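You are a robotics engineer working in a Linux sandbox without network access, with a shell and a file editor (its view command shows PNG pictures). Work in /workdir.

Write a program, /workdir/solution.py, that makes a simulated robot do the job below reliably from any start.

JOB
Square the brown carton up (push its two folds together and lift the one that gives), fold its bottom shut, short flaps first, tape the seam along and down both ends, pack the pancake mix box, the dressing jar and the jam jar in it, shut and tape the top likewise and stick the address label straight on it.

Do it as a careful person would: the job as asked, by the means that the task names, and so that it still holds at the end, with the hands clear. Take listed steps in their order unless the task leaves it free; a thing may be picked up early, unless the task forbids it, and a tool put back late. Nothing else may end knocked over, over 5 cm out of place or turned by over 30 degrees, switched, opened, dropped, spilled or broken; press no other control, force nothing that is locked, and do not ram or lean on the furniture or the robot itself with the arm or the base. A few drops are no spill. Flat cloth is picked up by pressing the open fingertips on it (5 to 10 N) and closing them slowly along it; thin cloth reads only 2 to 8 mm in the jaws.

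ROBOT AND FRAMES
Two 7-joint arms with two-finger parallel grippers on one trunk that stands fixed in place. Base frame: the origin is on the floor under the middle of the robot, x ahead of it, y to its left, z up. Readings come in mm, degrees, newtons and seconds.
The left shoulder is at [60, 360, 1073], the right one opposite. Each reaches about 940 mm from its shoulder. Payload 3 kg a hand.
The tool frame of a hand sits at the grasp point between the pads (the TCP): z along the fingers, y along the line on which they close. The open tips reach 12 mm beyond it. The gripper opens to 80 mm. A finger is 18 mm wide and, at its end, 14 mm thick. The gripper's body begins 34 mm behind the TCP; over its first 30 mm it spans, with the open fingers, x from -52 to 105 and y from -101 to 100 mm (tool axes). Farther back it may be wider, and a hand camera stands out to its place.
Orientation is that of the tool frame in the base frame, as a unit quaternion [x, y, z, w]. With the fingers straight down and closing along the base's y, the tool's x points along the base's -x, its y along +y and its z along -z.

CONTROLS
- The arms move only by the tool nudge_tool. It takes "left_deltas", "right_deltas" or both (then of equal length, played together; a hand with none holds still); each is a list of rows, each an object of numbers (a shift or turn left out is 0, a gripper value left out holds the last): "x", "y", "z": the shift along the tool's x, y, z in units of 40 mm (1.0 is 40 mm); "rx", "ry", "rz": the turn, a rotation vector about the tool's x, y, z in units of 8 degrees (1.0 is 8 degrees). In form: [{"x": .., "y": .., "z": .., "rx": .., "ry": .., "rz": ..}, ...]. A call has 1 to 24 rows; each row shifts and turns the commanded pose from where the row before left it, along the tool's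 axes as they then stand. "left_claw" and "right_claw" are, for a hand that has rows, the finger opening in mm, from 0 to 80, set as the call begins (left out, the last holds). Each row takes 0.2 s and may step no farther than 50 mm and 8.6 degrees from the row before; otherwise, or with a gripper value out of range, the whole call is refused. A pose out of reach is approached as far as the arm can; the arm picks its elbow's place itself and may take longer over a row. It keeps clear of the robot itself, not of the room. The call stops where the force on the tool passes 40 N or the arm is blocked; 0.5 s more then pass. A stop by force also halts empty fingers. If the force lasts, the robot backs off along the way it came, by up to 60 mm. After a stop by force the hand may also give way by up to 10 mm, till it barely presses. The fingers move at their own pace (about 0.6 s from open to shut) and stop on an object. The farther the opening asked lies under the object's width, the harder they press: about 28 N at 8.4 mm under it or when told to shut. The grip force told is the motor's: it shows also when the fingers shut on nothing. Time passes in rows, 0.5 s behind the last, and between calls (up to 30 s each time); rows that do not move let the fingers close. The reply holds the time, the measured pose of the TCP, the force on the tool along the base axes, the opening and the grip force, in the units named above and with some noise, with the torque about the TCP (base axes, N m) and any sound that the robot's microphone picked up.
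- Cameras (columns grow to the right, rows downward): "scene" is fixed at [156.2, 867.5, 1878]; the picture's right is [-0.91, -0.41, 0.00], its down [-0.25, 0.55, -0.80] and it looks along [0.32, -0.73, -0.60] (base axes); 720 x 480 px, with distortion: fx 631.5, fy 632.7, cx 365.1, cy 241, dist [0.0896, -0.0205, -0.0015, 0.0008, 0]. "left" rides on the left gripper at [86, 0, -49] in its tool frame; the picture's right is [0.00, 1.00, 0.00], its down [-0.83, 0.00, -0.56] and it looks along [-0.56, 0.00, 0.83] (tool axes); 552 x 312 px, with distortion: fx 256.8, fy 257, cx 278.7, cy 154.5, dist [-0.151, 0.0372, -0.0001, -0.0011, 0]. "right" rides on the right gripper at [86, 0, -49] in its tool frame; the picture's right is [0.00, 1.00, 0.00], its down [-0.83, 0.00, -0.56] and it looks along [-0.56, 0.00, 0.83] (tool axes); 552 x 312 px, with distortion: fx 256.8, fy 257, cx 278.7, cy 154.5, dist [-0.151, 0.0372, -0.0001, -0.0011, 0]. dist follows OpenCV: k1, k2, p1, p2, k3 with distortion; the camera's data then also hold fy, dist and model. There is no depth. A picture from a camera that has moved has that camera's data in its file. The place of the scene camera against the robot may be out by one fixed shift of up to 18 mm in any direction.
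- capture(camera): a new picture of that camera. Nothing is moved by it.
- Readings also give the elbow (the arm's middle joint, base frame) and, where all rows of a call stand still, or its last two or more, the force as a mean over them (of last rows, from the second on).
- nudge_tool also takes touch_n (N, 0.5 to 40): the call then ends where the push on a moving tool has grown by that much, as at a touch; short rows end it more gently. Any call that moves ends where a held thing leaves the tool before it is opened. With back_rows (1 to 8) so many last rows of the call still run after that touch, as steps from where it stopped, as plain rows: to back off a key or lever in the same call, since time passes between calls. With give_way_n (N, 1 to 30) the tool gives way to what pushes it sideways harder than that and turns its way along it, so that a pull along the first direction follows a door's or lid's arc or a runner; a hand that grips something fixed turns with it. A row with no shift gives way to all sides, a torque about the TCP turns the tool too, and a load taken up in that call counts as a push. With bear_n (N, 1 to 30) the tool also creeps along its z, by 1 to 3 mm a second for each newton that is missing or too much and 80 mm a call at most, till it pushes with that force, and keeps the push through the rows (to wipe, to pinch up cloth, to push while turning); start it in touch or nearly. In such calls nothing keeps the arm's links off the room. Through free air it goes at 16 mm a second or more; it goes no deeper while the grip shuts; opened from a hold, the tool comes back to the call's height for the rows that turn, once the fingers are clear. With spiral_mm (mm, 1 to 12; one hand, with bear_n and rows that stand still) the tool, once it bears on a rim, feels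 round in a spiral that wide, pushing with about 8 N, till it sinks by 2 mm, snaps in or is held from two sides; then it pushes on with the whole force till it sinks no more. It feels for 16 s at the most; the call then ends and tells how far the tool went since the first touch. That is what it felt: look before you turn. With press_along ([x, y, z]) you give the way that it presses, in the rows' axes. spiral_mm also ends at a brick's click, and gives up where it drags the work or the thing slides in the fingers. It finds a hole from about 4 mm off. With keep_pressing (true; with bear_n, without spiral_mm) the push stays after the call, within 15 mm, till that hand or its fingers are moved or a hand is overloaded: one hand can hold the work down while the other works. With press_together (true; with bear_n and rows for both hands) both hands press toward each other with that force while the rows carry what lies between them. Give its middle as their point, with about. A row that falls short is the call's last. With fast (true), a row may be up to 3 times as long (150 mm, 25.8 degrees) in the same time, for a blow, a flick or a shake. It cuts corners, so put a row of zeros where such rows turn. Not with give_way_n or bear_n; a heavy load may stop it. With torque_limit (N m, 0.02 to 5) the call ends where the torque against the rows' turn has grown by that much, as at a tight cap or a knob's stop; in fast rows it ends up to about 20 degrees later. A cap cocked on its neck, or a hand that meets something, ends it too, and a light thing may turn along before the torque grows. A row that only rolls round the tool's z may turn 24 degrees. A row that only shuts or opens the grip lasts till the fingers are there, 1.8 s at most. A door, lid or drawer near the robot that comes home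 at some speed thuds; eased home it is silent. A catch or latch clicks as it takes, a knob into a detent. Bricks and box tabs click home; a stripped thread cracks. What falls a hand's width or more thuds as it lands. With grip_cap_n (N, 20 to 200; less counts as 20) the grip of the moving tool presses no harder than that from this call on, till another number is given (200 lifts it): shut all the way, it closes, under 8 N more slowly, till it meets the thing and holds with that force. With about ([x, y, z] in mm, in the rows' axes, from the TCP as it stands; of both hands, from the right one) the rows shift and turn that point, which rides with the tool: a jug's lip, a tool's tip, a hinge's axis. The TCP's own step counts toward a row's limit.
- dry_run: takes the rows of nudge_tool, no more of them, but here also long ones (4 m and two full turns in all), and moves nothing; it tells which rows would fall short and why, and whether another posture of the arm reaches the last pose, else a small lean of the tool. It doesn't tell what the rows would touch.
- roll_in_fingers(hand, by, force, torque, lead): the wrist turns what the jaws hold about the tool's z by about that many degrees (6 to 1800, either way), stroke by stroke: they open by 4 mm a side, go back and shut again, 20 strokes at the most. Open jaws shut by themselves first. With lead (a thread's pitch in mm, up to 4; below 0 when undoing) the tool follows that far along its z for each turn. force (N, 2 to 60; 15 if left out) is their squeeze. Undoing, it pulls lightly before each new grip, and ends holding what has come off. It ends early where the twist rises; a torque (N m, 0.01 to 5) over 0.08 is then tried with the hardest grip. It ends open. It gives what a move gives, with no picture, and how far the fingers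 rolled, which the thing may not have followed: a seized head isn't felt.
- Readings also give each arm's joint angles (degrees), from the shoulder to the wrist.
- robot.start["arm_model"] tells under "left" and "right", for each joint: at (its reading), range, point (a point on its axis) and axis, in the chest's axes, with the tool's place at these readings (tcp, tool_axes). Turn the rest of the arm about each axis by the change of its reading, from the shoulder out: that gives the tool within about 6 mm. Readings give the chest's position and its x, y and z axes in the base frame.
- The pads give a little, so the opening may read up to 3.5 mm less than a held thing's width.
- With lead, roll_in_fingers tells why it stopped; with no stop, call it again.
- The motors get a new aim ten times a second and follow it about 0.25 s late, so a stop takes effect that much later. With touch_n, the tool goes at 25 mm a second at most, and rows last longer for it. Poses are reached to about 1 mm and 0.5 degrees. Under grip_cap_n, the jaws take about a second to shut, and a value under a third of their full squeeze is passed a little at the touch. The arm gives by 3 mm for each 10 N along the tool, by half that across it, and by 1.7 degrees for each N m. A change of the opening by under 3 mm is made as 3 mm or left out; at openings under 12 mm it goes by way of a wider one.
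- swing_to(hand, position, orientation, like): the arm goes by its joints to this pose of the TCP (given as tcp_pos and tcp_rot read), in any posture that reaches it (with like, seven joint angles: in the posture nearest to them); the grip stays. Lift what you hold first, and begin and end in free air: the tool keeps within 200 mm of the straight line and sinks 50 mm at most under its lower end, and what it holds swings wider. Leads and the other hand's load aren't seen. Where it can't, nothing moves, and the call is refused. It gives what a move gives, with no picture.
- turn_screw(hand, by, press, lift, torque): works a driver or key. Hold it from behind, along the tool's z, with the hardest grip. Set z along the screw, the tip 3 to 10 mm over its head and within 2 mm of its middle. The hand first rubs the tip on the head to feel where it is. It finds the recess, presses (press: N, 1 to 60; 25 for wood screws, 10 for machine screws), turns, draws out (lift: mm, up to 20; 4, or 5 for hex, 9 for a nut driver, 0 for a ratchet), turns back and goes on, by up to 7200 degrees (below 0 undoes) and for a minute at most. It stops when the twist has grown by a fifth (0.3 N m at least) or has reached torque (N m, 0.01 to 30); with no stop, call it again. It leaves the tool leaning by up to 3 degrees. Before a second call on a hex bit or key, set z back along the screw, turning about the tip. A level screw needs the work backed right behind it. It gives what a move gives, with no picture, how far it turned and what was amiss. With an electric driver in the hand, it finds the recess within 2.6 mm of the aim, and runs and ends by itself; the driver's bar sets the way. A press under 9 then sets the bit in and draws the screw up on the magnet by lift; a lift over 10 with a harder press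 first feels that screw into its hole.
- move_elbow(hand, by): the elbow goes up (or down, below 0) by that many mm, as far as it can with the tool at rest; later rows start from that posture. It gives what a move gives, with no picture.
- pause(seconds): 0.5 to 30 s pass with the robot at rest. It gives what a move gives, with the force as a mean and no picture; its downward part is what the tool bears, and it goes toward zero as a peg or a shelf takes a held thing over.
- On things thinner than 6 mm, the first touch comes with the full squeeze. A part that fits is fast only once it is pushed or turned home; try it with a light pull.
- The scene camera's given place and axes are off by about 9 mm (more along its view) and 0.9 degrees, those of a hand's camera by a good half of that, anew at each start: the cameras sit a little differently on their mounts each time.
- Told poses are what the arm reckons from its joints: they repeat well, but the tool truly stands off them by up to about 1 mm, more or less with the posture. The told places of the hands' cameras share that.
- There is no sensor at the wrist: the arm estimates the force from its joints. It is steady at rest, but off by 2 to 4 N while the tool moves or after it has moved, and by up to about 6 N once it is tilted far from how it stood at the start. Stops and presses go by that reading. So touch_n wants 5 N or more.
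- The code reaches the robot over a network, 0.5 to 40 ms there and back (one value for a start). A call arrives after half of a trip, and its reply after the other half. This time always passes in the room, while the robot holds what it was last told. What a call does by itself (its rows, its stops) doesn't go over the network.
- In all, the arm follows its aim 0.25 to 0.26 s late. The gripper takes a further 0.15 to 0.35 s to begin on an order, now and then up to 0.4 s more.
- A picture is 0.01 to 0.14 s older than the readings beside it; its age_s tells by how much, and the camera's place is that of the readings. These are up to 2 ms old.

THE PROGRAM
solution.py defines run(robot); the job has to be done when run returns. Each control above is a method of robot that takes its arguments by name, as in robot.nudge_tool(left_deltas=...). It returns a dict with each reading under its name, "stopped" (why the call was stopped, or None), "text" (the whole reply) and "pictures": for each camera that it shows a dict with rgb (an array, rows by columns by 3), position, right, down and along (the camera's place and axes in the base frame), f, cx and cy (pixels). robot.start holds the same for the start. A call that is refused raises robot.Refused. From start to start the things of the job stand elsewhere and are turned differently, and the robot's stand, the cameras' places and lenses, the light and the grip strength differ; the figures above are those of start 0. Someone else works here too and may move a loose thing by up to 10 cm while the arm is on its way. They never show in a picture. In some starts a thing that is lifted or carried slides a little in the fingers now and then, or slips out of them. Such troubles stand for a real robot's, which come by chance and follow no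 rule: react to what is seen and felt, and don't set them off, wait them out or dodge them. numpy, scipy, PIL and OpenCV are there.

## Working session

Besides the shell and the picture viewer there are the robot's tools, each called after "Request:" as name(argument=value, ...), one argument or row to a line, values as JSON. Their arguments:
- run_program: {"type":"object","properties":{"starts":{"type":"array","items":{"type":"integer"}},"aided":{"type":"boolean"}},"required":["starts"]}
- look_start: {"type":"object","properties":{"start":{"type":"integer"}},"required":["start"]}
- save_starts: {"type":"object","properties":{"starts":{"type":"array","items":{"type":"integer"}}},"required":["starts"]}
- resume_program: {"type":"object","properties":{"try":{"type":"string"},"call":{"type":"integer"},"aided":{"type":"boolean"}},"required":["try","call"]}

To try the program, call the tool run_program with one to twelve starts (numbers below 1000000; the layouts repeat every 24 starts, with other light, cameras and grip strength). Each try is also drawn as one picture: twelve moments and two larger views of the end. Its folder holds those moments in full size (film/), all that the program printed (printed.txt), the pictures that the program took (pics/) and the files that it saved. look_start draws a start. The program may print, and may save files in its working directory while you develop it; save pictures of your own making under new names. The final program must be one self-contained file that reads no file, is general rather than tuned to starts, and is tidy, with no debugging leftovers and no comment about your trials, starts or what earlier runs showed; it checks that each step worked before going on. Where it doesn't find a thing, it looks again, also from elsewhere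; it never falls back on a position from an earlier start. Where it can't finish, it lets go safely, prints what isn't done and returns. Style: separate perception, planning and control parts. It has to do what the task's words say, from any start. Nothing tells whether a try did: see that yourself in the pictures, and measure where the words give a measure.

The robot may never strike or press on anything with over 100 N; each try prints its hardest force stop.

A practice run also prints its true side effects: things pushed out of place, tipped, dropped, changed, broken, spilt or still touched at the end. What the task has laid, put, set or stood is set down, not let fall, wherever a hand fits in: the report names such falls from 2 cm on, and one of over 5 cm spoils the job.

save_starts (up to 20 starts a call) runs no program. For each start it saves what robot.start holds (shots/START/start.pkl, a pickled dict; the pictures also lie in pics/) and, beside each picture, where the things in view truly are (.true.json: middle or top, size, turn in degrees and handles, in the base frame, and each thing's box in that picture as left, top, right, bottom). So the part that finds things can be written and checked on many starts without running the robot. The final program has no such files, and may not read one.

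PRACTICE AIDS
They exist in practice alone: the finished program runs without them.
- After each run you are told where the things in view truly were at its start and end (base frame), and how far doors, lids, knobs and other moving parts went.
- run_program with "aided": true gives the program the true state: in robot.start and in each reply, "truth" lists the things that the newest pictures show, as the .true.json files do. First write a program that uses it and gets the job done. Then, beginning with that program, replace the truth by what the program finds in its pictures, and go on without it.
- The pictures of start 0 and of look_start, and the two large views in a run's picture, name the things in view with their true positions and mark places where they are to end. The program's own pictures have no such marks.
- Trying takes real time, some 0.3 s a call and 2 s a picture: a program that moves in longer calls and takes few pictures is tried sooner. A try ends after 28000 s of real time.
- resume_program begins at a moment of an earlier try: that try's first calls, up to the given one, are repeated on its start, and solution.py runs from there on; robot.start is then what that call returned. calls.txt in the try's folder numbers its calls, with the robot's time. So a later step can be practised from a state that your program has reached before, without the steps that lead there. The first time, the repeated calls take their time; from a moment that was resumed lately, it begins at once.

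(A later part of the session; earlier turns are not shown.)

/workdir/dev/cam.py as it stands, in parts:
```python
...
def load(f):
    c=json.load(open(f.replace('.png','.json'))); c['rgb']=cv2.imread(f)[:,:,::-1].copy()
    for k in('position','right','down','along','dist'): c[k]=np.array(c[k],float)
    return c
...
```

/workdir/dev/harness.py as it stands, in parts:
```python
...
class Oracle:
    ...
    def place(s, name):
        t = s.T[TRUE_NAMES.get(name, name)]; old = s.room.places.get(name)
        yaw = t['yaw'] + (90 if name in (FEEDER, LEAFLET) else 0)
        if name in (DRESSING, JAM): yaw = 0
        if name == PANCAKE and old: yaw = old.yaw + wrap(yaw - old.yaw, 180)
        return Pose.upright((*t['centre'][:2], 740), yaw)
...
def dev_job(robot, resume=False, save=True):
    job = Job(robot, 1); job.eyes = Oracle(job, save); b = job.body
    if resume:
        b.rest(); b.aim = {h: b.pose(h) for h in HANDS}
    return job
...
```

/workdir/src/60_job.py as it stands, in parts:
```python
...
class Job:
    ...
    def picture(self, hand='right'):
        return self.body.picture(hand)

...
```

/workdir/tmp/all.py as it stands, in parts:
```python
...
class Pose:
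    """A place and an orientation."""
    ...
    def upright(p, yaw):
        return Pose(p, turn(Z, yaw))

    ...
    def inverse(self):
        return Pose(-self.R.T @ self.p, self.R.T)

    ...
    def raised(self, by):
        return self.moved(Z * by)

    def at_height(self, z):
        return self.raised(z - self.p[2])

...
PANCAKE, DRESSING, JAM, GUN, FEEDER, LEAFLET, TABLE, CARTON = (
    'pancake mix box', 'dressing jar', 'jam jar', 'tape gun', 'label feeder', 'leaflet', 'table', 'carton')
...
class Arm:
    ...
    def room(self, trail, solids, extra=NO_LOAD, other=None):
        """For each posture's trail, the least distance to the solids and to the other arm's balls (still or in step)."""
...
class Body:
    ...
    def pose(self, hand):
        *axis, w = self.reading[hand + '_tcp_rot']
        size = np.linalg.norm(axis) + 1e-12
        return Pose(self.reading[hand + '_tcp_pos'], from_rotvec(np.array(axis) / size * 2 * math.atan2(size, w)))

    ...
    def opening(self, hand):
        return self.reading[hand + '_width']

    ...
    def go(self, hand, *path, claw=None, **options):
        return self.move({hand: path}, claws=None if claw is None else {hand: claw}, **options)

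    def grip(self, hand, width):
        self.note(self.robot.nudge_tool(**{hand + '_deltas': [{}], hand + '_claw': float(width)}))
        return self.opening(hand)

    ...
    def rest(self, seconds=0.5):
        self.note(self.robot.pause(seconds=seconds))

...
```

```bash
cd /workdir && cat src/60_job.py dev/fake.py; cat tmp/mk2.sh tmp/p.sh
```

```text
# =============================================================================================
# Control: the job
# =============================================================================================

def expect(condition, complaint):
    if not condition:
        raise Trouble(complaint)


class Job:
    """The steps of the job.  Each looks first, acts, and checks what came of it."""

    def __init__(self, robot, eyes=None):
        self.body = Body(robot)
        self.room = Room()
        self.mover = Mover(self.body, self.room)
        self.planner = Planner(self.mover.arms, self.room)
        self.eyes = eyes or Eyes(self.room)
        self.gun_home = None
        self.packed = []

    # ---- looking

    def picture(self, hand='right'):
        return self.body.picture(hand)

    def views(self, target, distance, slant=20):
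        """Pictures of a target from one place after another."""
        azimuth = bearing(self.planner.out_from('right', target))
        for aside, slanting, farther in ((0, 0, 0), (-40, 10, 0), (35, 10, 0), (0, 15, 130)):
            try:
                self.mover.reach('right', [viewpoint(target, azimuth + aside, slant + slanting, distance + farther)], claw=80)
            except Trouble:
                continue
            yield self.picture()

    def find(self, name):
        for view in self.views(self.room.places[name].p + 50 * Z, 290, 28):
            if self.eyes.locate(name, view):
                return self.room.places[name]
        raise Trouble('the %s is not to be seen' % name)

    def inspect(self, expected=None):
        """Looks at the carton, which should be as expected."""
        self.room.carton = expected or self.room.carton
        self.park('left')
        carton = self.room.carton
        top = max(solid.corners()[:, 2].max() for solid in carton.solids())
        middle = np.mean([carton.wall(k).p for k in range(4)], axis=0)
        for view in self.views(vec(*middle[:2], top - 30), 330):
            if self.eyes.inspect(view):
                return self.room.carton
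        raise Trouble('the carton is not to be seen')

    def park(self, hand):
        if self.body.aim[hand].distance_to(PARKS[hand]) > 60:
            self.mover.reach(hand, [PARKS[hand]])

    def approach(self, name, plan, claw):
        """Goes to the start of the path that plan makes for a thing, till the thing is seen to be still there."""
        self.find(name)
        for _ in range(4):
            path, before = plan(), self.room.places[name]
            self.mover.reach('right', path, (name, CARTON), claw)
            if not self.eyes.locate(name, self.picture()):
                self.find(name)
            elif self.room.places[name].distance_to(before) < 12 and self.room.places[name].angle_to(before) < 10:
                return path, self.room.places[name] @ before.inverse()
        raise Trouble('the %s does not stay where it was seen' % name)

    def survey(self):
        self.park('left')
        views = []
        for target, azimuth in (((720, -540, 740), -25), ((760, -280, 740), 5), ((700, -20, 740), 40)):
            self.mover.reach('right', [viewpoint(vec(*target), azimuth, 35, 480)])
            views.append(self.picture())
        expect(self.eyes.survey(views), 'not all things are to be seen')

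    # ---- the goods

    def carry(self, name, plan):
        """Takes a good and sets it down at the end of the path that plan makes."""
        body = self.body
        path, change = self.approach(name, plan, 76)
        grasp, width = change @ path[1], PANCAKE_SIZE[1] if name == PANCAKE else 2 * JAR_RADIUS
        body.go('right', grasp.raised(25), step=20)
        expect(not body.go('right', grasp, step=5, touch_n=10), 'the fingers met something beside the %s' % name)
        expect(abs(body.grip('right', width - 12) - width) < 5, 'the %s is not in the fingers' % name)
        hold = self.room.places.pop(name).inverse() @ grasp
        body.go('right', grasp.raised(12), step=5)
        body.go('right', *path[2:-1], step=25, swivel=6)
        expect(abs(body.opening('right') - width) < 5, 'the %s has slipped out of the fingers' % name)
        body.go('right', path[-1].at_height(min(path[-2].p[2], path[-1].p[2] + 30)), step=20)
        body.go('right', path[-1].raised(-1), step=2, touch_n=10)
        self.room.places[name] = (body.pose('right') @ hold.inverse()).at_height((path[-1] @ hold.inverse()).p[2])
        body.grip('right', width + 14)
        body.go('right', body.aim['right'].at_height(max(path[-2].p[2] - 30, path[-1].p[2] + 60)), step=25)

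    def clear(self, space):
        """Sets aside the goods that stand in the way or too far off to be packed."""
        for name in sorted(set(GOODS) - set(self.packed), key=lambda name: -self.room.places[name].p[1]):
            place = self.room.places[name]
            if self.planner.gap(name, place, space) < 0 or np.linalg.norm(self.planner.out_from('right', place.p)) > UPRIGHT_REACH + 45:
                self.carry(name, lambda: self.planner.shifting(name, space))

    def pack(self):
        for name in GOODS:
            if name not in self.packed:
                self.inspect()
                self.carry(name, lambda: self.planner.packing(name))
                self.packed.append(name)

    # ---- the carton

    def make_room(self):
        body, planner = self.body, self.planner
        for _ in range(4):
            floor = self.inspect().floor()
            goal = floor if planner.fold_room(floor) >= 4 else planner.fold_start()
            self.clear(planner.working_space(goal))
            if goal is floor:
                return
            path = riding(flat_press(floor, 3), [floor, floor.toward(goal, 1.05)])
            self.mover.reach('right', [path[0].raised(60)] + path, (CARTON,), 80)
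            body.go('right', path[0].raised(8), step=15)
            body.go('right', path[0], step=2)
            body.go('right', path[1], step=5, swivel=1)
            body.go('right', path[1].raised(60))
            self.room.carton = Carton.lying(goal, 2)
        raise Trouble('the flat carton does not slide')

    def square_up(self):
        body, start, goal = self.body, self.room.carton.floor(), self.planner.fold_goal()
        approach, lift = fold_approach(start), fold_lift(start, goal)
        after = {'left': fold_release(goal), 'right': fold_arc(goal, 90, 133)}
        for hand in ('right', 'left'):
            self.mover.reach(hand, approach[hand] + lift[hand] + after[hand], (CARTON,), 30)
        body.move({hand: path[1:2] for hand, path in approach.items()}, step=20)
        body.move({hand: path[2:] for hand, path in approach.items()}, step=4)
        body.move({hand: path[:1] for hand, path in lift.items()}, step=2)
        expect(all(body.force(hand) @ start.y * SIDES[hand] > 5 for hand in HANDS), 'the fingers have missed the folds')
        body.move(lift, step=5, swivel=2)
        expect(body.force('right')[2] > 5, 'the fold has not come up')
        body.go('left', *after['left'][:2], step=3)
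        body.go('left', *after['left'][2:])
        body.go('right', *after['right'], step=4)
        back = fold_arc(goal, 130, 80)
        body.go('right', *back, step=5)
        body.go('right', back[-1].moved(30 * Z - 20 * goal.y))
        expect(abs(self.inspect(Carton.lying(goal, 90)).skew - 90) < 10, 'the carton is not square')

    def stand_up(self):
        body, carton = self.body, self.room.carton
        poses = standing_up(carton, self.planner.site())
        paths = ([pinch.moved(carton.pose.z * 45)] + riding(pinch, [carton.pose] + poses)
                 for pinch in (flap_pinch(carton, yaw, camera) for yaw in (-20, -10) for camera in (1, -1)))
        path = self.planner.best(paths, CARTON, hand='left')
        self.park('right')
        self.mover.reach('left', path, (CARTON,), 30)
        body.go('left', path[1], step=8)
        expect(1 < body.grip('left', 0) < 7, 'the flap is not in the fingers')
        body.go('left', *path[2:-1], step=15, swivel=4)
        body.go('left', path[-1], step=2)
        expect(body.opening('left') > 1, 'the carton has slipped out of the fingers')
        body.grip('left', 30)
        body.go('left', path[-1].raised(60))
        self.inspect(Carton(poses[-1].raised(1.5)))

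    def press_along(self, hand, above, path, step=5):
        """Comes down on the first pose of a path and follows it."""
        self.body.go(hand, *above, step=10)
        self.body.go(hand, path[0], step=2)
        self.body.go(hand, *path[1:], step=step)

    def ride_flap(self, above, path, leaving):
        self.mover.reach('right', above + path, (CARTON,), 0)
        self.press_along('right', above, path)
        self.body.go('right', *leaving, step=8)

    def fold_shut(self):
        body, mover = self.body, self.mover
        for wall in (FAR, NEAR):
            self.ride_flap(*short_folding(self.room.carton, wall))
            carton = self.inspect(self.room.carton.with_flap(wall, 55))
            expect(carton.upper[wall] > 35, 'a short flap has not folded')
        hold, first = short_hold(carton), carton.upper[LEFT]
        mover.reach('right', [hold.raised(90), hold], (CARTON,), 80)
        body.go('right', hold.raised(55))
        body.go('right', hold, step=5)
        self.room.carton = carton.with_flap(FAR, 90).with_flap(NEAR, 90)
        fold = long_folding(carton, 'left', first, 45)
        mover.reach('left', [fold[0].raised(30)] + long_folding(carton, 'left', first, 90), (CARTON,), 0)
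        self.press_along('left', [fold[0].raised(9)], fold)
        body.go('right', hold.backed(25), step=5)
        body.go('right', hold.backed(150))
        body.go('left', *long_folding(carton, 'left', 50, 90), step=5)
        body.go('left', *long_leaving(carton, 'left'), step=8)
        carton = self.inspect(self.room.carton.with_flap(LEFT, 50))
        expect(carton.upper[LEFT] > 30, 'a long flap has not folded')
        fold = long_folding(carton, 'right', carton.upper[RIGHT], 90)
        self.ride_flap([fold[0].raised(40), fold[0].raised(9)], fold, long_leaving(carton, 'right'))
        carton = self.inspect(carton.with_flap(RIGHT, 50))
        expect(min(carton.upper) > 30, 'a flap has not folded')

    def turn_over(self):
        body, carton, site = self.body, self.inspect(), self.planner.site()
        self.clear(self.planner.working_space())
        end, nearer = LENGTH / 2 + CARD, 10
        halfway = site.moved(site.x * 15).raised(end)
        turns = [quarter_turn(carton.pose, halfway, ON_FLAPS, end),
                 quarter_turn(halfway.moved(-site.x * nearer), site.raised(ON_BOTTOM + nearer), end, ON_BOTTOM + nearer)]
        apart = squeeze(carton.pose, 0, -50)
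        self.mover.reach_both({hand: [apart[hand].raised(110), apart[hand]] + turns[0][hand] + turns[1][hand] for hand in HANDS},
                              (CARTON,), {'left': 0, 'right': 60})
        body.move(by_hand([apart]), step=25)
        for middle, goal, paths in zip((carton.pose, halfway.moved(-site.x * nearer)),
                                       (halfway, site.raised(ON_BOTTOM + nearer)), turns):
            body.move(by_hand([squeeze(middle, 0, -15), squeeze(middle, 0, -4)]), step=10, swivel=6)
            body.move(by_hand([squeeze(middle, 0, 4)]), step=2)
            expect((body.force('left') - body.force('right')) @ middle.y > 6, 'the fingers have missed the walls')
            body.move(paths, step=7, swivel=3)
            body.move(by_hand([squeeze(goal, 90, -15)]), step=3)
            if goal is halfway:
                body.move(by_hand([squeeze(goal, turned, -15) for turned in span(90, 0, 15)]), step=10, swivel=6)
        body.move(by_hand([squeeze(goal.raised(25), 90, -40), squeeze(goal.raised(190), 90, -60)]))
        self.inspect(Carton(site.raised(ON_BOTTOM), lower=SHUT))

    def push_flaps(self, above, pairs):
        """Both hands come down beside two opposite flaps and push them at once, so that the carton stays put."""
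        paths = by_hand(pairs)
        self.mover.reach_both({hand: [path[0].raised(above)] + path for hand, path in paths.items()}, (CARTON,),
                              dict.fromkeys(HANDS, 50))
        self.body.move(paths, step=8)
        self.body.move({hand: [path[-1].raised(above)] for hand, path in paths.items()})

    def open_out(self):
        carton = self.room.carton
        self.push_flaps(50, [long_spread(carton, angle) for angle in np.r_[span(14, -135, 10), -135, -135, span(-120, -30, 15)]])
        carton = self.inspect(carton.with_flap(LEFT, -68).with_flap(RIGHT, -68))
        expect(max(carton.upper[LEFT], carton.upper[RIGHT]) < -55, 'the long flaps are not open wide')
        for wall in (FAR, NEAR):
            self.ride_flap(*short_spreading(self.room.carton, wall))
            self.inspect(self.room.carton.with_flap(wall, -13))

    def gather(self):
        carton = self.inspect()
        first = min(carton.upper[LEFT], carton.upper[RIGHT]) - 12
        pairs = [long_gather(carton, angle) for angle in np.r_[span(first, 30, 10), span(20, -15, 10)]]
        beside = {hand: pose.moved(carton.pose.y * SIDES[hand] * 22) for hand, pose in pairs[0].items()}
        self.push_flaps(70, [beside] + pairs)
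        carton = self.inspect(carton.with_flap(LEFT, 2).with_flap(RIGHT, 2))
        expect(min(carton.upper[LEFT], carton.upper[RIGHT]) > -15, 'the long flaps have not come up')

    # ---- taping

    def slide_gun(self, plan):
        body = self.body
        path, change = self.approach(GUN, lambda: self.planner.gun_dragging(plan()), 44)
        start = self.room.places[GUN]
        self.press_along('right', [change @ path[1]], [change @ path[2]] + path[3:-1], step=4)
        self.room.places[GUN] = path[-2] @ (change @ path[2]).inverse() @ start
        body.go('right', path[-1], step=15)
        return self.find(GUN)

    def take_gun(self):
        body, planner = self.body, self.planner
        gun = self.gun_home = self.find(GUN)
        for _ in range(4):
            if planner.grip_room(gun) >= 0:
                break
            gun = self.slide_gun(planner.gun_fetching)
        expect(planner.grip_room(gun) >= 0, 'the tape gun does not come within reach')
        self.approach(GUN, lambda: [(self.room.places[GUN] @ GUN_HOLD).raised(by) for by in (90, 0, 150)], 50)
        self.gun_stage = self.room.places[GUN]
        grip = self.gun_stage @ GUN_HOLD
        body.go('right', grip.raised(40), step=20)
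        expect(not body.go('right', grip, step=5, touch_n=10), 'the fingers met something beside the handle')
        expect(abs(body.grip('right', 0) - 22) < 4, 'the handle is not in the fingers')
        del self.room.places[GUN]
        self.mover.loads['right'] = load_balls(GUN, GUN_HOLD)
        body.go('right', grip.raised(15), step=5)
        body.go('right', grip.raised(100), step=20)

    def return_gun(self):
        body, grip = self.body, self.gun_stage @ GUN_HOLD
        self.mover.reach('right', [grip.raised(110), grip], step=25)
        body.go('right', grip.raised(10), step=15)
        body.go('right', grip.raised(-1), step=2)
        body.grip('right', 50)
        self.mover.loads['right'] = NO_LOAD
        self.room.places[GUN] = self.gun_stage
        body.go('right', grip.raised(90), step=20)
        gun = self.find(GUN)
        for _ in range(4):
            if gun.distance_to(self.gun_home) < 20 and gun.angle_to(self.gun_home) < 12:
                return
            gun = self.slide_gun(lambda: self.planner.gun_slide(self.gun_home) or between(self.room.places[GUN], self.gun_home))
        raise Trouble('the tape gun does not go back to its place')

    def tape(self):
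        body, mover = self.body, self.mover
        carton = self.room.carton
        self.take_gun()
        lid = carton.lid()
        far, top, near = ([gun_pose(lid, *stop) @ GUN_HOLD for stop in track] for track in tape_track())
        cut = [gun_pose(lid, *stop) @ GUN_HOLD for stop in cutting_track()]
        start = far[0].moved(lid.x * 15)
        mover.reach('left', [seam_press(carton).raised(90), seam_press(carton)], (CARTON,), 36)
        self.press_along('left', [seam_press(carton).raised(12)], [seam_press(carton)] * 2)
        self.room.carton = carton.changed(upper=SHUT)
        mover.reach('right', [start.raised(100), start] + far + top + near + cut, (CARTON,), step=25)
        body.sounds.clear()
        self.press_along('right', [start, far[0].moved(lid.x * 8)], far, step=3)
        body.go('right', *top[:5], step=4)
        aside = side_press(carton)
        body.go('left', seam_press(carton).raised(15), step=5)
        body.go('left', seam_press(carton).raised(45).moved(lid.y * 40), aside.raised(35), claw=40)
        self.press_along('left', [aside.raised(14)], [aside] * 2)
        body.go('right', *top[5:], step=5, swivel=2)
        body.go('right', *near, step=3, swivel=3)
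        stuck = body.sounds.count('rip')
        body.go('right', *cut, step=6, swivel=3)
        for ahead in range(8, 22, 2):
            if 'snap' not in body.sounds:
                body.go('right', cut[-1].moved(lid.x * ahead), step=2)
        body.go('right', cut[-1].moved(-lid.x * 25), step=5)
        body.go('right', cut[-1].moved(-lid.x * 25 - lid.y * 170).at_height(1080), step=20)
        body.go('left', aside.moved(lid.y * 30 + Z * 60))
        self.park('left')
        note('rips', stuck, body.sounds)
        expect('snap' in body.sounds, 'the tape is not cut')
        self.return_gun()

    # ---- labelling

    def label_path(self):
        def paths():
            for camera in (-1, 1):
                reach, peel = label_peeling(self.room.places[FEEDER], camera)
                lay = label_laying(self.room.carton.lid(), camera)
                yield reach + peel + [peel[-1].at_height(lay[0].p[2])] + lay
        return self.planner.best(paths(), FEEDER, CARTON)

    def label(self):
        body = self.body
        lid = self.inspect().lid()
        path, change = self.approach(FEEDER, self.label_path, 50)
        body.go('right', change @ path[1], step=5); lab(self, 'at')
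        body.grip('right', 0); lab(self, 'grip')
        body.go('right', *(change @ pose for pose in path[2:7]), step=5); lab(self, 'peeled')
        body.go('right', *path[7:9], step=15, swivel=4); lab(self, 'over')
        for k in range(9, len(path), 3):
            body.go('right', *path[k:k + 3], step=4); lab(self, 'lay')
        body.go('right', path[-1].raised(4), claw=12); body.rest(1); lab(self, 'open')
        for back in (10, 20, 40):
            body.go('right', path[-1].raised(4).backed(back), step=3); lab(self, 'back')
        body.go('right', path[-1].raised(100).backed(40)); lab(self, 'off')


"""kinematic stand-in: python3 dev/fake.py layout [steps]"""
import sys, glob, pickle, json, time, traceback
exec(compile(''.join(open(f).read() for f in sorted(glob.glob('/workdir/src/*.py'))), '/workdir/tmp/all.py', 'exec'))
open('/workdir/tmp/all.py', 'w').write(''.join(open(f).read() for f in sorted(glob.glob('/workdir/src/*.py'))))
np.set_printoptions(precision=0, suppress=True, linewidth=200)
class Fake:
    class Refused(Exception): pass
    def __init__(s, layout):
        s.start = d = pickle.load(open(f'/workdir/shots/{layout}/start.pkl', 'rb'))
        chest = Pose(d['chest position'], np.array(d['chest axes'], float).T)
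        s.arms = {h: Arm(d['arm_model'][h], chest) for h in HANDS}
        s.q = {h: np.array([d[h + '_joint angles']], float) for h in HANDS}; s.w = {h: 80. for h in HANDS}
        s.cmd = {h: s.pose(h) for h in HANDS}; s.t = 0; s.calls = 0; s.reset(); s.start.update(s.reply())
    def reset(s): s.margin = {h: (99, 0) for h in HANDS}; s.gap = 999; s.room = {h: (999, '') for h in HANDS}; s.swings = 0
    def pose(s, h): p, R, *_ = s.arms[h].chain(s.q[h]); return Pose(p[0], R[0])
    def reply(s):
        r = dict(stopped=None, text='heard: snap', clock=s.t); s.calls += 1
        for h in HANDS:
            P = s.pose(h); v = to_rotvec(P.R); a = np.linalg.norm(v) + 1e-12
            r.update({h + '_tcp_pos': P.p, h + '_tcp_rot': [*(v / a * math.sin(a / 2)), math.cos(a / 2)], h + '_contact_force': [0, 0, 0], h + '_width': s.w[h], h + '_joint angles': s.q[h][0]})
        return r
    def watch(s):
        B = {h: s.arms[h].balls(s.q[h], s.job.mover.loads[h]) for h in HANDS}
        (a, ra), (b, rb) = B['left'], B['right']
        s.gap = min(s.gap, (np.linalg.norm(a[0][:, None] - b[0][None], axis=2) - ra[:, None] - rb[None]).min())
        for h in HANDS:
            m = np.minimum(s.q[h] - s.arms[h].limits[:, 0], s.arms[h].limits[:, 1] - s.q[h])[0]; s.margin[h] = min(s.margin[h], (round(m.min()), int(m.argmin()) + 1))
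            n = 6 + len(HAND_BALLS)
            for name, P in s.job.room.places.items():
                s.room[h] = min(s.room[h], (round(float(clearance(B[h][0][0][:n], [x.placed(P) for x in SHAPES[name]], B[h][1][:n]))), name[:5]))
    def nudge_tool(s, **k):
        hs = [h for h in HANDS if h + '_deltas' in k]
        for h in hs: s.w[h] = k.get(h + '_claw', s.w[h])
        for i in range(len(k[hs[0] + '_deltas'])):
            for h in hs:
                r = k[h + '_deltas'][i]; g = lambda n: r.get(n, 0)
                s.cmd[h] = s.cmd[h] @ Pose(vec(g('x'), g('y'), g('z')) * 40, from_rotvec(np.radians(vec(g('rx'), g('ry'), g('rz')) * 8)))
                for _ in range(3): s.q[h] = np.clip(s.arms[h].nearer(s.q[h], s.cmd[h])[0], s.arms[h].limits[:, 0] - [0, 0, 0, 6, 0, 0, 0], s.arms[h].limits[:, 1])
            s.t += 0.2
            if i % 2 == 0 or i == len(k[hs[0] + '_deltas']) - 1: s.watch()
        s.t += 0.6; return s.reply()
    def swing_to(s, hand, position, orientation, like):
        *ax, w = orientation; n = np.linalg.norm(ax) + 1e-12
        s.cmd[hand] = Pose(position, from_rotvec(np.array(ax) / n * 2 * math.atan2(n, w))); s.q[hand] = np.array([like]); s.t += 4; s.swings += 1; return s.reply()
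    def dry_run(s, **k): return dict(text='')
    def pause(s, seconds): s.t += seconds; return s.reply()
    def capture(s, camera): return dict(s.reply(), pictures={camera: None})
def truth(layout):
    T = {}
    for f in glob.glob(f'/workdir/shots/{layout}/pics/*true.json') + glob.glob(f'/workdir/runs/005_start{layout}/truth.json') + glob.glob(f'/workdir/dev/truth{layout}.json'):
        d = json.load(open(f))
        for t in d if isinstance(d, list) else d['things']: T[t['name']] = t
    return T
class FakeEyes:
    def __init__(s, room, layout): s.room, s.layout = room, layout
    def survey(s, views):
        T = truth(s.layout); P = s.room.places
        P.update({TABLE: Pose((793.5, -323.5, 740)), LEAFLET: Pose((971, -120, 740)), GUN: Pose.upright((917, -606, 740), 90)})
        L = T['address label']; P[FEEDER] = Pose.upright(vec(*L['centre'][:2], 740) + heading(L['yaw'] + 90) * 26, L['yaw'] + 90)
        for n, k in [(GUN, 'red tape gun'), (LEAFLET, LEAFLET)] + [(g, g) for g in GOODS]:
            if k in T: P[n] = Pose.upright((*T[k]['centre'][:2], 740), 0 if 'jar' in n else T[k]['yaw'] + 90 * (n == LEAFLET))
        t = T['brown carton inside']; s.room.carton = Carton.lying(Pose.upright(vec(*t['top'][:2], 740) + heading(t['yaw'] + 90) * 45, t['yaw'] + 90), 2)
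        return True
    def locate(s, name, view): return True
    def inspect(s, view): return True
def expect(condition, complaint):
    if not condition and any(w in complaint for w in ('reach',)): raise Trouble(complaint)
def lab(*a): pass
note = lab
def why(job, hand, path, handled=(), extra=NO_LOAD, q=None):
    arm = job.mover.arms[hand]; q = arm.postures(path[0]) if q is None else q
    if not len(q): print('   no posture at', path[0].p); return
    trail, margin = arm.follow(q, path)
    for i in np.argsort(-margin)[:3]:
        tr = trail[:, i]; m = np.minimum(tr - arm.limits[:, 0], arm.limits[:, 1] - tr); k, j = np.unravel_index(m.argmin(), m.shape)
        mid, rad = arm.balls(tr, extra); out = []
        things = {n: [x.placed(P) for x in SHAPES[n]] for n, P in job.room.places.items()}; things[CARTON] = job.room.carton.solids()
        for n, S in things.items():
            if n in handled: continue
            d = np.min([(x.distance(mid) - rad)[:, :len(rad) - len(extra) * x.support] for x in S if not x.support or len(S) == 1] or [np.full((1, 1), 999)], axis=0) if n != TABLE else (S[0].distance(mid) - rad)[:, :len(rad) - len(extra)]
            a, b = np.unravel_index(d.argmin(), d.shape)
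            if d.min() < 15: out.append('%s %.0f step %d ball %d' % (n, d.min(), a, b))
        print('   q', q[i], 'arm %.0f' % arm.room(tr[:, None], [], extra, job.mover.other_arm(hand))[0], 'margin %.0f j%d at %d/%d' % (margin[i], j + 1, k, len(tr)), out)
_reach = Mover.reach
def reach(self, hand, path, handled=(), claw=None, step=45, beside=None):
    try: return _reach(self, hand, path, handled, claw, step, beside)
    except Trouble:
        job = self.body.robot.job; ex = np.vstack([self.loads[hand], finger_balls(self.body.opening(hand))])
        if len(path) > 1 or '-v' in sys.argv:
            print('  no way', hand, self.body.aim[hand].p, '->', path[0].p, 'other gap', self.arms[hand].room(self.arms[hand].postures(path[0])[None], [], ex, self.other_arm(hand)).max(initial=-999)); why(job, hand, list(path), handled, ex); why(job, hand, list(path)[:1] * 2, (), ex)
            if '-v' in sys.argv:
                R = Routes(self.arms[hand], self.body.joints(hand), self.body.aim[hand], self.room.solids(), ex, self.other_arm(hand)); print('  from', R.q)
                for hgt in (1040,):
                    lifted, hover = (pose.at_height(max(hgt, pose.p[2])) for pose in (R.start, path[0]))
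                    for cr in R.direct(lifted, hover): why(job, hand, [R.start] + cr + list(path), (), ex, R.q)
        raise
Mover.reach = reach
def make(layout):
    robot = Fake(layout); job = robot.job = Job(robot, 1); job.eyes = FakeEyes(job.room, layout); return robot, job
STEPS = 'survey make_room square_up stand_up fold_shut tape turn_over open_out pack gather fold_shut tape label'.split()
if __name__ == '__main__':
    quiet = '-q' in sys.argv
    for layout in [int(a) for a in sys.argv[1:] if a[0] != '-']:
        robot, job = make(layout)
        for name in STEPS:
            robot.reset(); t = time.time()
            try: getattr(job, name)()
            except Trouble as e:
                print(layout, name, 'TROUBLE', e, [(f.name, f.lineno) for f in traceback.extract_tb(e.__traceback__)[1:]]); break
            bad = min(m[0] for m in robot.margin.values()) < 10 or robot.gap < 10 or min(r[0] for r in robot.room.values()) < 0
            if bad or not quiet: print(layout, '%-9s t%4.0f n%3d cpu%3.0f swings %d gap %3.0f' % (name, robot.t, robot.calls, time.time() - t, robot.swings, robot.gap), *robot.margin.values(), *robot.room.values())
#!/bin/bash
cd /workdir; cat src/*.py dev/harness.py > solution.py; cat >> solution.py; python3 -m py_compile solution.py
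#!/bin/bash
d=$(ls -d /workdir/runs/* | tail -1); echo $d; grep -v '^ *$' $d/printed.txt | cut -c1-${2:-200} | head -${1:-20}; tail -1 $d/calls.txt
```

```bash
cd /workdir && ls runs | tail -5; cat runs/055*/printed.txt | cut -c1-220 | tail -40; tail -12 runs/055*/calls.txt; tail -30 solution.py; ls runs/055*/ runs/055*/pics | head -60
```

```text
051_start11
052_start11
053_start11
054_start11
055_start11
== inspect 511
  t519 carton [ 669.5 -249.   792.2] yaw -9.7 [0.6 0.  1.2 1.3] 90
== open_out 519
  t554 carton [ 668.5 -248.6  792.2] yaw -9.7 [-67.7   0.  -67.9   1.3] 90
  t574 carton [ 673.5 -252.   792.2] yaw -8.0 [-67.4  -0.8 -67.6   1.1] 90
  t594 carton [ 670.5 -252.   792.2] yaw -8.6 [-67.3  -0.8 -67.5  -1.3] 90
== pack 594
  t596 carton [ 670.5 -252.   792.2] yaw -8.6 [-67.3  -0.8 -67.5  -1.3] 90
  see pancake mix box [578.  11.] 94 
  see pancake mix box [578.  11.] 94 
FAIL Trouble('stopped in row 5 (right hand): the held thing left the tool; the commanded pose is now the measured one') [('pack', 1242), ('carry', 1223), ('go', 1057), ('move', 1053)]
 t610 L [ 399.8  231.  1098.9] F[-0.8 -0.2 -2.5] w50.6 R [577.7  11.7 897.1] F[ 0.7 -2.4  1.4] w41.8
[[ 31.4 -34.9  -9.4 147.4  -5.8  67.1  25.7]] [[  0.9  38.6  43.  100.1 -38.6  62.1 -33.4]]
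444 599.0 s nudge_tool
445 599.0 s capture
446 600.5 s nudge_tool
447 600.6 s dry_run
448 603.3 s nudge_tool
449 603.4 s capture
450 604.7 s nudge_tool
451 606.2 s nudge_tool
452 607.4 s nudge_tool
453 608.5 s nudge_tool
454 610.0 s nudge_tool
455 610.1 s capture
        print('  t%.0f carton' % s.job.body.reading['clock'], c.pose.p, 'yaw %.1f' % (c.pose.yaw if abs(c.pose.z[2]) > .5 else c.floor().yaw), np.array(c.upper), c.skew)
        s.keep('inspect', None, [view], prior); return True
def dev_job(robot, resume=False, save=True):
    job = Job(robot, 1); job.eyes = Oracle(job, save); b = job.body
    if resume:
        b.rest(); b.aim = {h: b.pose(h) for h in HANDS}
    return job
def st(job, tag=''):
    b = job.body; print(tag, 't%.0f' % b.reading['clock'], *[f"{h[0].upper()} {b.pose(h).p} F{b.force(h)} w{b.opening(h)}" for h in HANDS])
def flaps(job, tag, cam='scene', only='top'):
    e = job.eyes; job.body.picture(cam); st(job, tag); t = e.T['brown carton']
    print('     ', t['centre'], t['yaw'], t['tilt'], ' '.join(''.join(w[0] for w in n.split()[2:]) + '=%.0f' % t['now'] for n, t in sorted(e.T.items()) if 'now' in t and n in e.seen and only in n))
note = print
def lab(job, tag):
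    b = job.body; b.picture('scene'); b.picture('right'); t = job.eyes.T['address label']
    print(tag, b.pose('right').p, b.force('right'), b.opening('right'), t['centre'], t['yaw'], t['tilt'], t['size'], t['foot_top_z'])
def steps(job, names):
    for name in names.split():
        print('==', name, round(job.body.reading['clock']))
        try: getattr(job, name)()
        except Exception as e:
            print('FAIL', repr(e)[:200], [(f.name, f.lineno) for f in traceback.extract_tb(e.__traceback__)[1:]]); st(job)
            print(job.body.joints('left'), job.body.joints('right')); job.body.picture('scene'); return
ALL = 'survey make_room square_up stand_up fold_shut tape turn_over open_out pack gather fold_shut tape label'
def run(robot):
    job = dev_job(robot, True); b = job.body; P = job.room.places
    P.update({TABLE: Pose((793.5, -323.5, 740)), LEAFLET: Pose((971, -120, 740)), FEEDER: Pose((713, -615, 740)), GUN: Pose.upright((920, -597, 740), 97), DRESSING: Pose((779, -50, 740)), JAM: Pose((723, 80, 740)), PANCAKE: Pose.upright((578, 11, 740), 94)})
    job.room.carton = c = Carton(Pose.upright((670.3, -250.4, 740 + ON_BOTTOM), -10), lower=SHUT)
    b.move({h: [b.aim[h].moved(c.pose.y * SIDES[h] * 40 + Z * 190)] for h in HANDS})
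    steps(job, 'inspect open_out pack gather fold_shut tape label')
runs/055_start11/:
calls.txt
film
film.png
look001.pkl
look002.pkl
look003.pkl
look004.pkl
look005.pkl
look006.pkl
look007.pkl
pics
printed.txt
solution.py

runs/055_start11/pics:
464_scene.json
464_scene.png
472_right.json
472_right.png
489_right.json
489_right.png
501_right.json
501_right.png
512_right.json
512_right.png
515_right.json
515_right.png
519_right.json
519_right.png
523_right.json
523_right.png
529_scene.json
529_scene.png
```

```bash
cd /workdir && python3 tmp/mont.py tmp/m.png 2 1.3 runs/055_start11/pics/523_right.png runs/055_start11/pics/529_scene.png runs/055_start11/pics/519_right.png runs/055_start11/pics/515_right.png; cat tmp/mont.py; python3 - <<'E'
import pickle
d=pickle.load(open('runs/055_start11/look007.pkl','rb'))
for k,v in d['truth'].items(): print(k,v)
E
```

```text
import sys, cv2, numpy as np
def mont(files, out, cols=3, scale=1.0, label=True):
    ims=[]
    for f in files:
        im=cv2.imread(f) if isinstance(f,str) else f
        if scale!=1: im=cv2.resize(im,None,fx=scale,fy=scale,interpolation=cv2.INTER_AREA if scale<1 else cv2.INTER_CUBIC)
        if label and isinstance(f,str): cv2.putText(im,'/'.join(f.split('/')[-3:]).replace('pics/',''),(4,14),cv2.FONT_HERSHEY_SIMPLEX,0.45,(0,255,255),1)
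        ims.append(im)
    h=max(i.shape[0] for i in ims); w=max(i.shape[1] for i in ims)
    rows=(len(ims)+cols-1)//cols
    M=np.zeros((rows*h,cols*w,3),np.uint8)
    for k,i in enumerate(ims):
        M[(k//cols)*h:(k//cols)*h+i.shape[0],(k%cols)*w:(k%cols)*w+i.shape[1]]=i
    cv2.imwrite(out,M)
if __name__=='__main__':
    mont(sys.argv[4:],sys.argv[1],int(sys.argv[2]),float(sys.argv[3]))
brown carton left wall {'name': 'brown carton left wall', 'centre': [776.0, -268.0, 792.0], 'moves': 'turns', 'axis': [0.0, 0.0, -1.0], 'pivot': [785.0, -194.0, 792.0], 'now': 89.8, 'shut_open': [90.0, 0.0]}
brown carton right wall {'name': 'brown carton right wall', 'centre': [565.0, -236.0, 792.0], 'moves': 'turns', 'axis': [0.0, 0.0, -1.0], 'pivot': [556.0, -311.0, 792.0], 'now': 89.8, 'shut_open': [90.0, 0.0]}
jam jar {'name': 'jam jar', 'centre': [723.0, 80.0, 772.0], 'size': [50.0, 50.0, 65.0], 'yaw': -146.0, 'tilt': 0, 'foot_top_z': [740.0, 805.0]}
brown carton back top flap {'name': 'brown carton back top flap', 'centre': [687.0, -141.0, 858.0], 'handles': [[691.0, -114.0, 869.0]], 'moves': 'turns', 'axis': [0.99, -0.15, 0.0], 'pivot': [682.0, -176.0, 843.0], 'now': -67.5, 'shut_open': [90.0, 0.0]}
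brown carton back wall {'name': 'brown carton back wall', 'centre': [682.0, -176.0, 792.0], 'moves': 'turns', 'axis': [0.0, 0.0, -1.0], 'pivot': [578.0, -162.0, 792.0], 'now': 90.2, 'shut_open': [90.0, 0.0]}
pancake mix box {'name': 'pancake mix box', 'centre': [578.0, 11.0, 761.0], 'size': [105.0, 54.0, 42.0], 'yaw': 94.0, 'tilt': 0, 'foot_top_z': [740.0, 782.0]}
brown carton back bottom flap {'name': 'brown carton back bottom flap', 'centre': [676.0, -214.0, 742.0], 'handles': [[638.0, -238.0, 742.0]], 'moves': 'turns', 'axis': [-0.99, 0.15, 0.0], 'pivot': [682.0, -176.0, 742.0], 'now': 90.0, 'shut_open': [90.0, 0.0]}
brown carton {'name': 'brown carton', 'centre': [659.0, -328.0, 792.0], 'size': [210.0, 101.0, 4.0], 'yaw': 171.0, 'tilt': 90, 'foot_top_z': [742.0, 843.0]}
dressing jar {'name': 'dressing jar', 'centre': [779.0, -50.0, 772.0], 'size': [50.0, 50.0, 65.0], 'yaw': 37.0, 'tilt': 0, 'foot_top_z': [740.0, 805.0]}
brown carton left top flap {'name': 'brown carton left top flap', 'centre': [777.0, -268.0, 877.0], 'handles': [[777.0, -268.0, 907.0]], 'moves': 'turns', 'axis': [-0.15, -0.99, 0.0], 'pivot': [776.0, -268.0, 839.0], 'now': -0.8, 'shut_open': [90.0, 0.0]}
leaflet {'name': 'leaflet', 'centre': [971.0, -120.0, 885.0], 'size': [420.0, 136.0, 290.0], 'yaw': -90.0, 'tilt': 0, 'foot_top_z': [740.0, 1030.0]}
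address label {'name': 'address label', 'centre': [687.0, -615.0, 815.0], 'size': [76.0, 114.0, 0.0], 'yaw': -90.0, 'tilt': 0, 'foot_top_z': [814.0, 816.0]}
```

View /workdir/tmp/m.png

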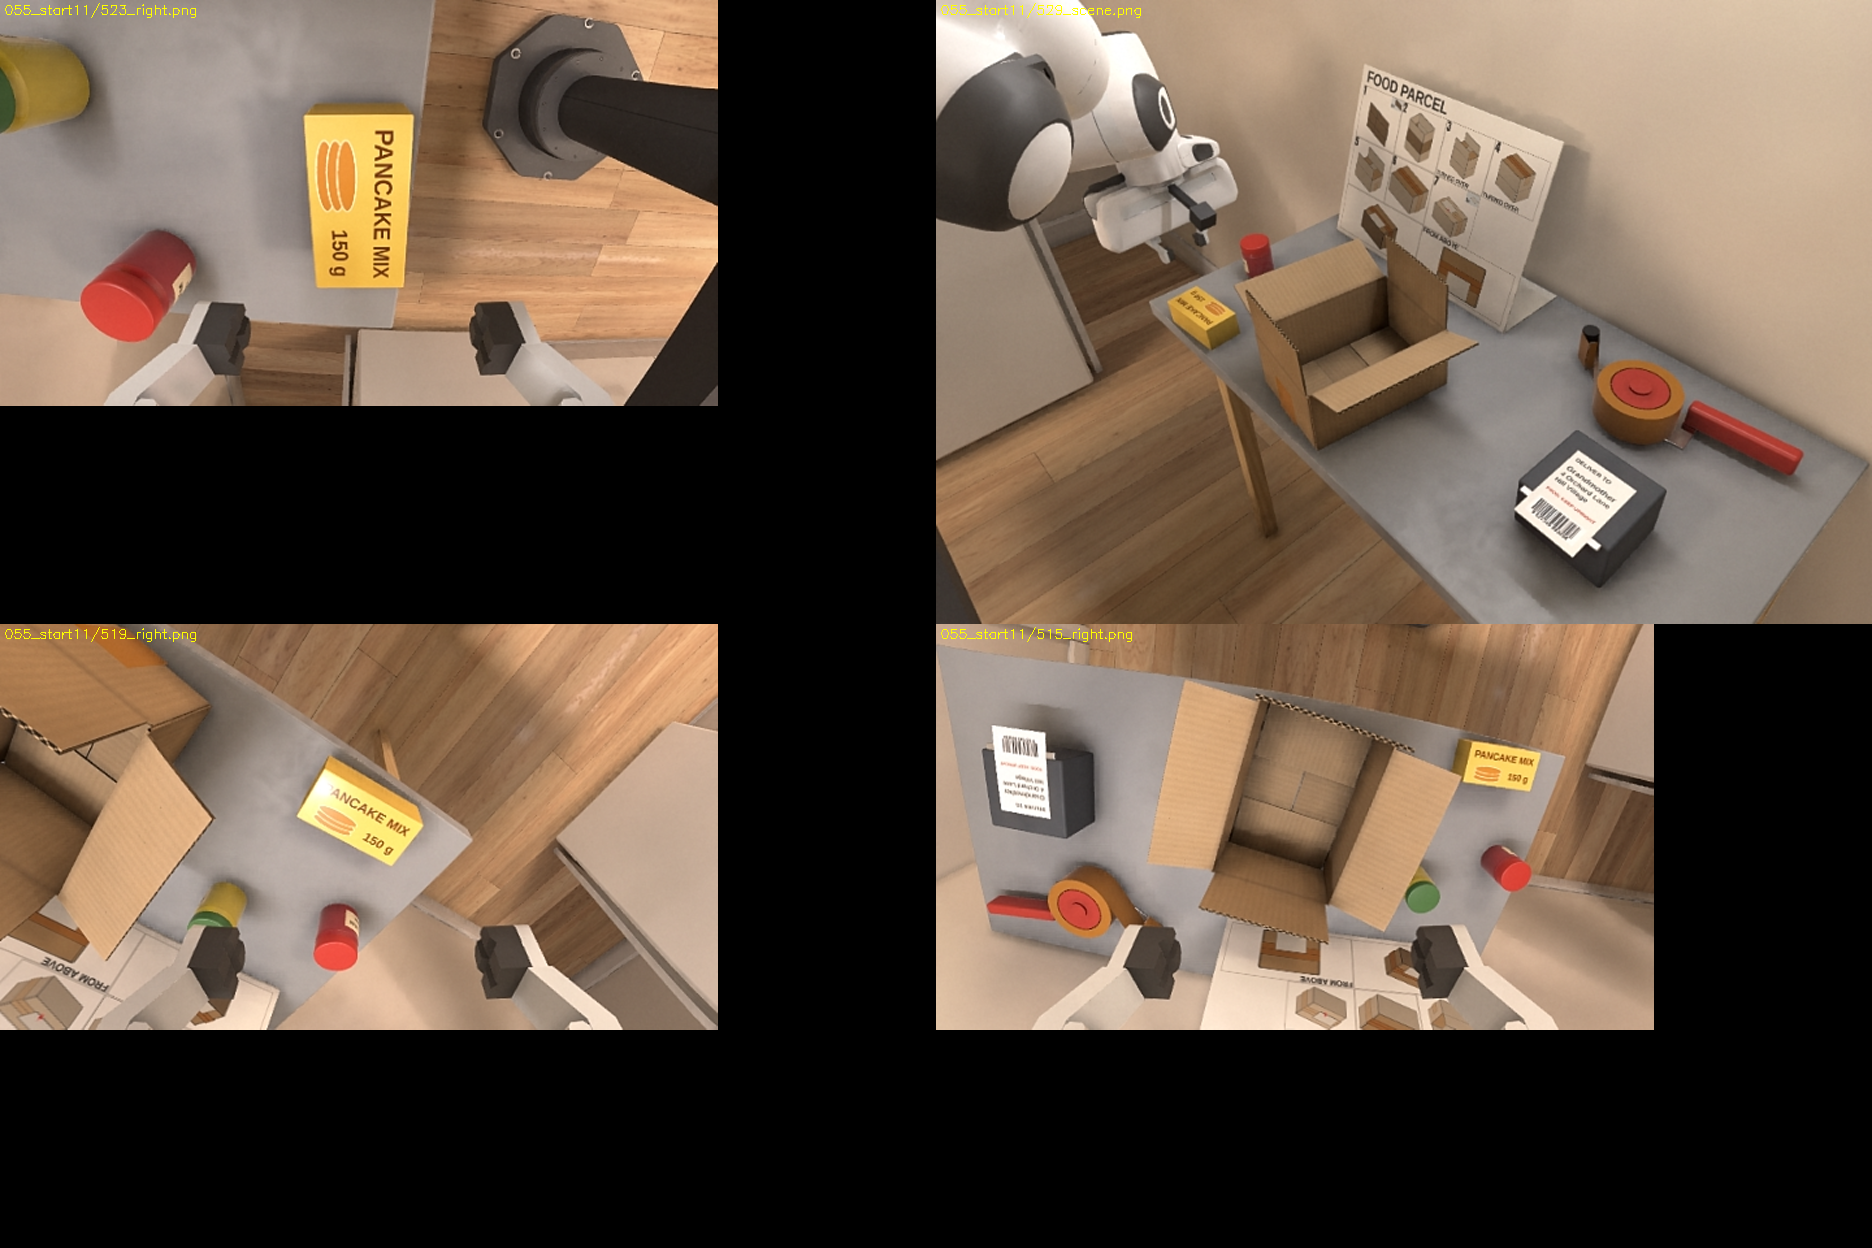

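```bash
cd /workdir && tmp/mk2.sh <<'E'
def run(robot):
    job = dev_job(robot, True, False); b = job.body; e = job.eyes
    P = job.room.places; P[PANCAKE] = Pose.upright((578, 11, 740), 94)
    g0 = b.aim['right']; hold = P[PANCAKE].inverse() @ g0
    print(hold.p, hold.R)
    def tr(tag):
        b.picture('right'); t = e.T[PANCAKE]; print(tag, b.pose('right').p, b.opening('right'), b.reading['right_grip_force'], t['centre'], t['yaw'], t['tilt'])
    g = g0
    for k, depth in enumerate((0, 0, 0, 10, 10, 0)):
        if k:
            b.go('right', g.raised(40), claw=76); b.go('right', g.raised(-depth), step=10)
        b.grip('right', 42); 
        try:
            b.go('right', g.raised(12 - depth), step=5)
            b.go('right', g.at_height(972), step=25, swivel=6); tr('up %d' % depth)
            b.go('right', g.raised(12 - depth), step=20); b.go('right', g.raised(-depth), step=3)
        except Trouble as x:
            print(x); b.rest(1); tr('slip %d' % depth)
        b.grip('right', 76); b.go('right', g.raised(90)); b.picture('right')
        P[PANCAKE] = e.place(PANCAKE); g = P[PANCAKE] @ hold
E
```

```text
(no output)
```

Request:
resume_program(
  try="055_start11",
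  call=451,
  aided=true,
)

```text
start 11: the program ran to its end; ended at 678 s after 63 calls; force stops 0; side effects: none; picture: runs/056_start11/film.png
truly, at the start (base frame, mm): brown carton middle [707.0, -255.0, 742.0], turned -90.0 degrees; pancake mix box middle [578.0, 11.0, 761.0], turned 94.0 degrees; brown carton inside top [662.0, -255.0, 818.0], turned -90.0 degrees; dressing jar middle [779.0, -50.0, 772.0], turned 37.0 degrees; jam jar middle [723.0, 80.0, 772.0], turned -146.0 degrees; address label middle [687.0, -615.0, 815.0], turned -90.0 degrees; brown carton back bottom flap middle [618.0, -405.0, 751.0], turned to 0.0 degrees (shut 90.0, open 0.0); brown carton right bottom flap middle [622.0, -435.0, 744.0], turned to -0.0 degrees (shut 90.0, open 0.0); brown carton front bottom flap middle [618.0, -255.0, 742.0], turned to 0.0 degrees (shut 90.0, open 0.0); brown carton left bottom flap middle [622.0, -225.0, 748.0], turned to 0.0 degrees (shut 90.0, open 0.0); brown carton back wall middle [707.0, -405.0, 751.0], turned to 178.0 degrees (shut 90.0, open 0.0); brown carton right wall middle [707.0, -435.0, 744.0], turned to 2.0 degrees (shut 90.0, open 0.0); brown carton left wall middle [707.0, -225.0, 748.0], turned to 2.0 degrees (shut 90.0, open 0.0)
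truly, at the end (base frame, mm): brown carton middle [659.0, -328.0, 792.0], turned 171.0 degrees; pancake mix box middle [574.0, 10.0, 761.0], turned 94.0 degrees; dressing jar middle [779.0, -50.0, 772.0], turned 37.0 degrees; jam jar middle [723.0, 80.0, 772.0], turned -146.0 degrees; address label middle [687.0, -615.0, 815.0], turned -90.0 degrees; brown carton back top flap middle [687.0, -141.0, 858.0], turned to -67.5 degrees (shut 90.0, open 0.0); brown carton back wall middle [682.0, -176.0, 792.0], turned to 90.2 degrees (shut 90.0, open 0.0); brown carton right top flap middle [564.0, -236.0, 877.0], turned to -1.3 degrees (shut 90.0, open 0.0); brown carton right wall middle [565.0, -236.0, 792.0], turned to 89.8 degrees (shut 90.0, open 0.0); brown carton back bottom flap middle [676.0, -214.0, 742.0], turned to 90.0 degrees (shut 90.0, open 0.0); brown carton right bottom flap middle [603.0, -242.0, 745.0], turned to 89.7 degrees (shut 90.0, open 0.0); brown carton left bottom flap middle [738.0, -262.0, 745.0], turned to 89.7 degrees (shut 90.0, open 0.0); brown carton left top flap middle [777.0, -268.0, 877.0], turned to -0.8 degrees (shut 90.0, open 0.0); brown carton left wall middle [776.0, -268.0, 792.0], turned to 89.8 degrees (shut 90.0, open 0.0); brown carton front top flap middle [654.0, -363.0, 858.0], turned to -67.3 degrees (shut 90.0, open 0.0); leaflet middle [971.0, -120.0, 885.0], turned -90.0 degrees
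truly, parts that move: brown carton back bottom flap turns from 90 (shut) to 0 (open) degrees: 0 at the start, 0 to 90 on the way, 90 at the end; brown carton right bottom flap turns from 90 (shut) to 0 (open) degrees: -0 at the start, -0 to 89.7 on the way, 89.7 at the end; brown carton front bottom flap turns from 90 (shut) to 0 (open) degrees: 0 at the start, 0 to 90.1 on the way, 90 at the end; brown carton left bottom flap turns from 90 (shut) to 0 (open) degrees: 0 at the start, 0 to 89.7 on the way, 89.7 at the end; brown carton back wall turns from 90 (shut) to 0 (open) degrees: 178 at the start, 90.2 to 178 on the way, 90.2 at the end; brown carton right wall turns from 90 (shut) to 0 (open) degrees: 2 at the start, 2 to 89.8 on the way, 89.8 at the end; brown carton left wall turns from 90 (shut) to 0 (open) degrees: 2 at the start, 2 to 89.8 on the way, 89.8 at the end; brown carton front top flap turns from 90 (shut) to 0 (open) degrees: 0.6 at the start, -98.2 to 0.6 on the way, -67.3 at the end
[ 1.  -0.3 44.5] [[-1.   0.  -0.2]
 [ 0.   1.   0. ]
 [ 0.2  0.  -1. ]]
stopped in row 3 (right hand): the held thing left the tool; the commanded pose is now the measured one
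slip 0 [578.   12.2 796. ] 41.8 0.1 [578.0, 12.0, 761.0] 94.0 0
up 0 [578.6  12.7 972.2] 53.6 39.4 [578.0, 12.0, 948.0] 94.0 0
up 0 [577.9  11.9 972. ] 53.6 40.0 [577.0, 11.0, 948.0] 94.0 0
up 10 [576.6  11.1 971.7] 53.8 40.6 [576.0, 11.0, 958.0] 94.0 0
up 10 [576.1  10.5 971.2] 53.8 40.0 [575.0, 10.0, 958.0] 94.0 0
up 0 [574.4   9.3 970.4] 53.8 40.2 [574.0, 9.0, 948.0] 94.0 0
```

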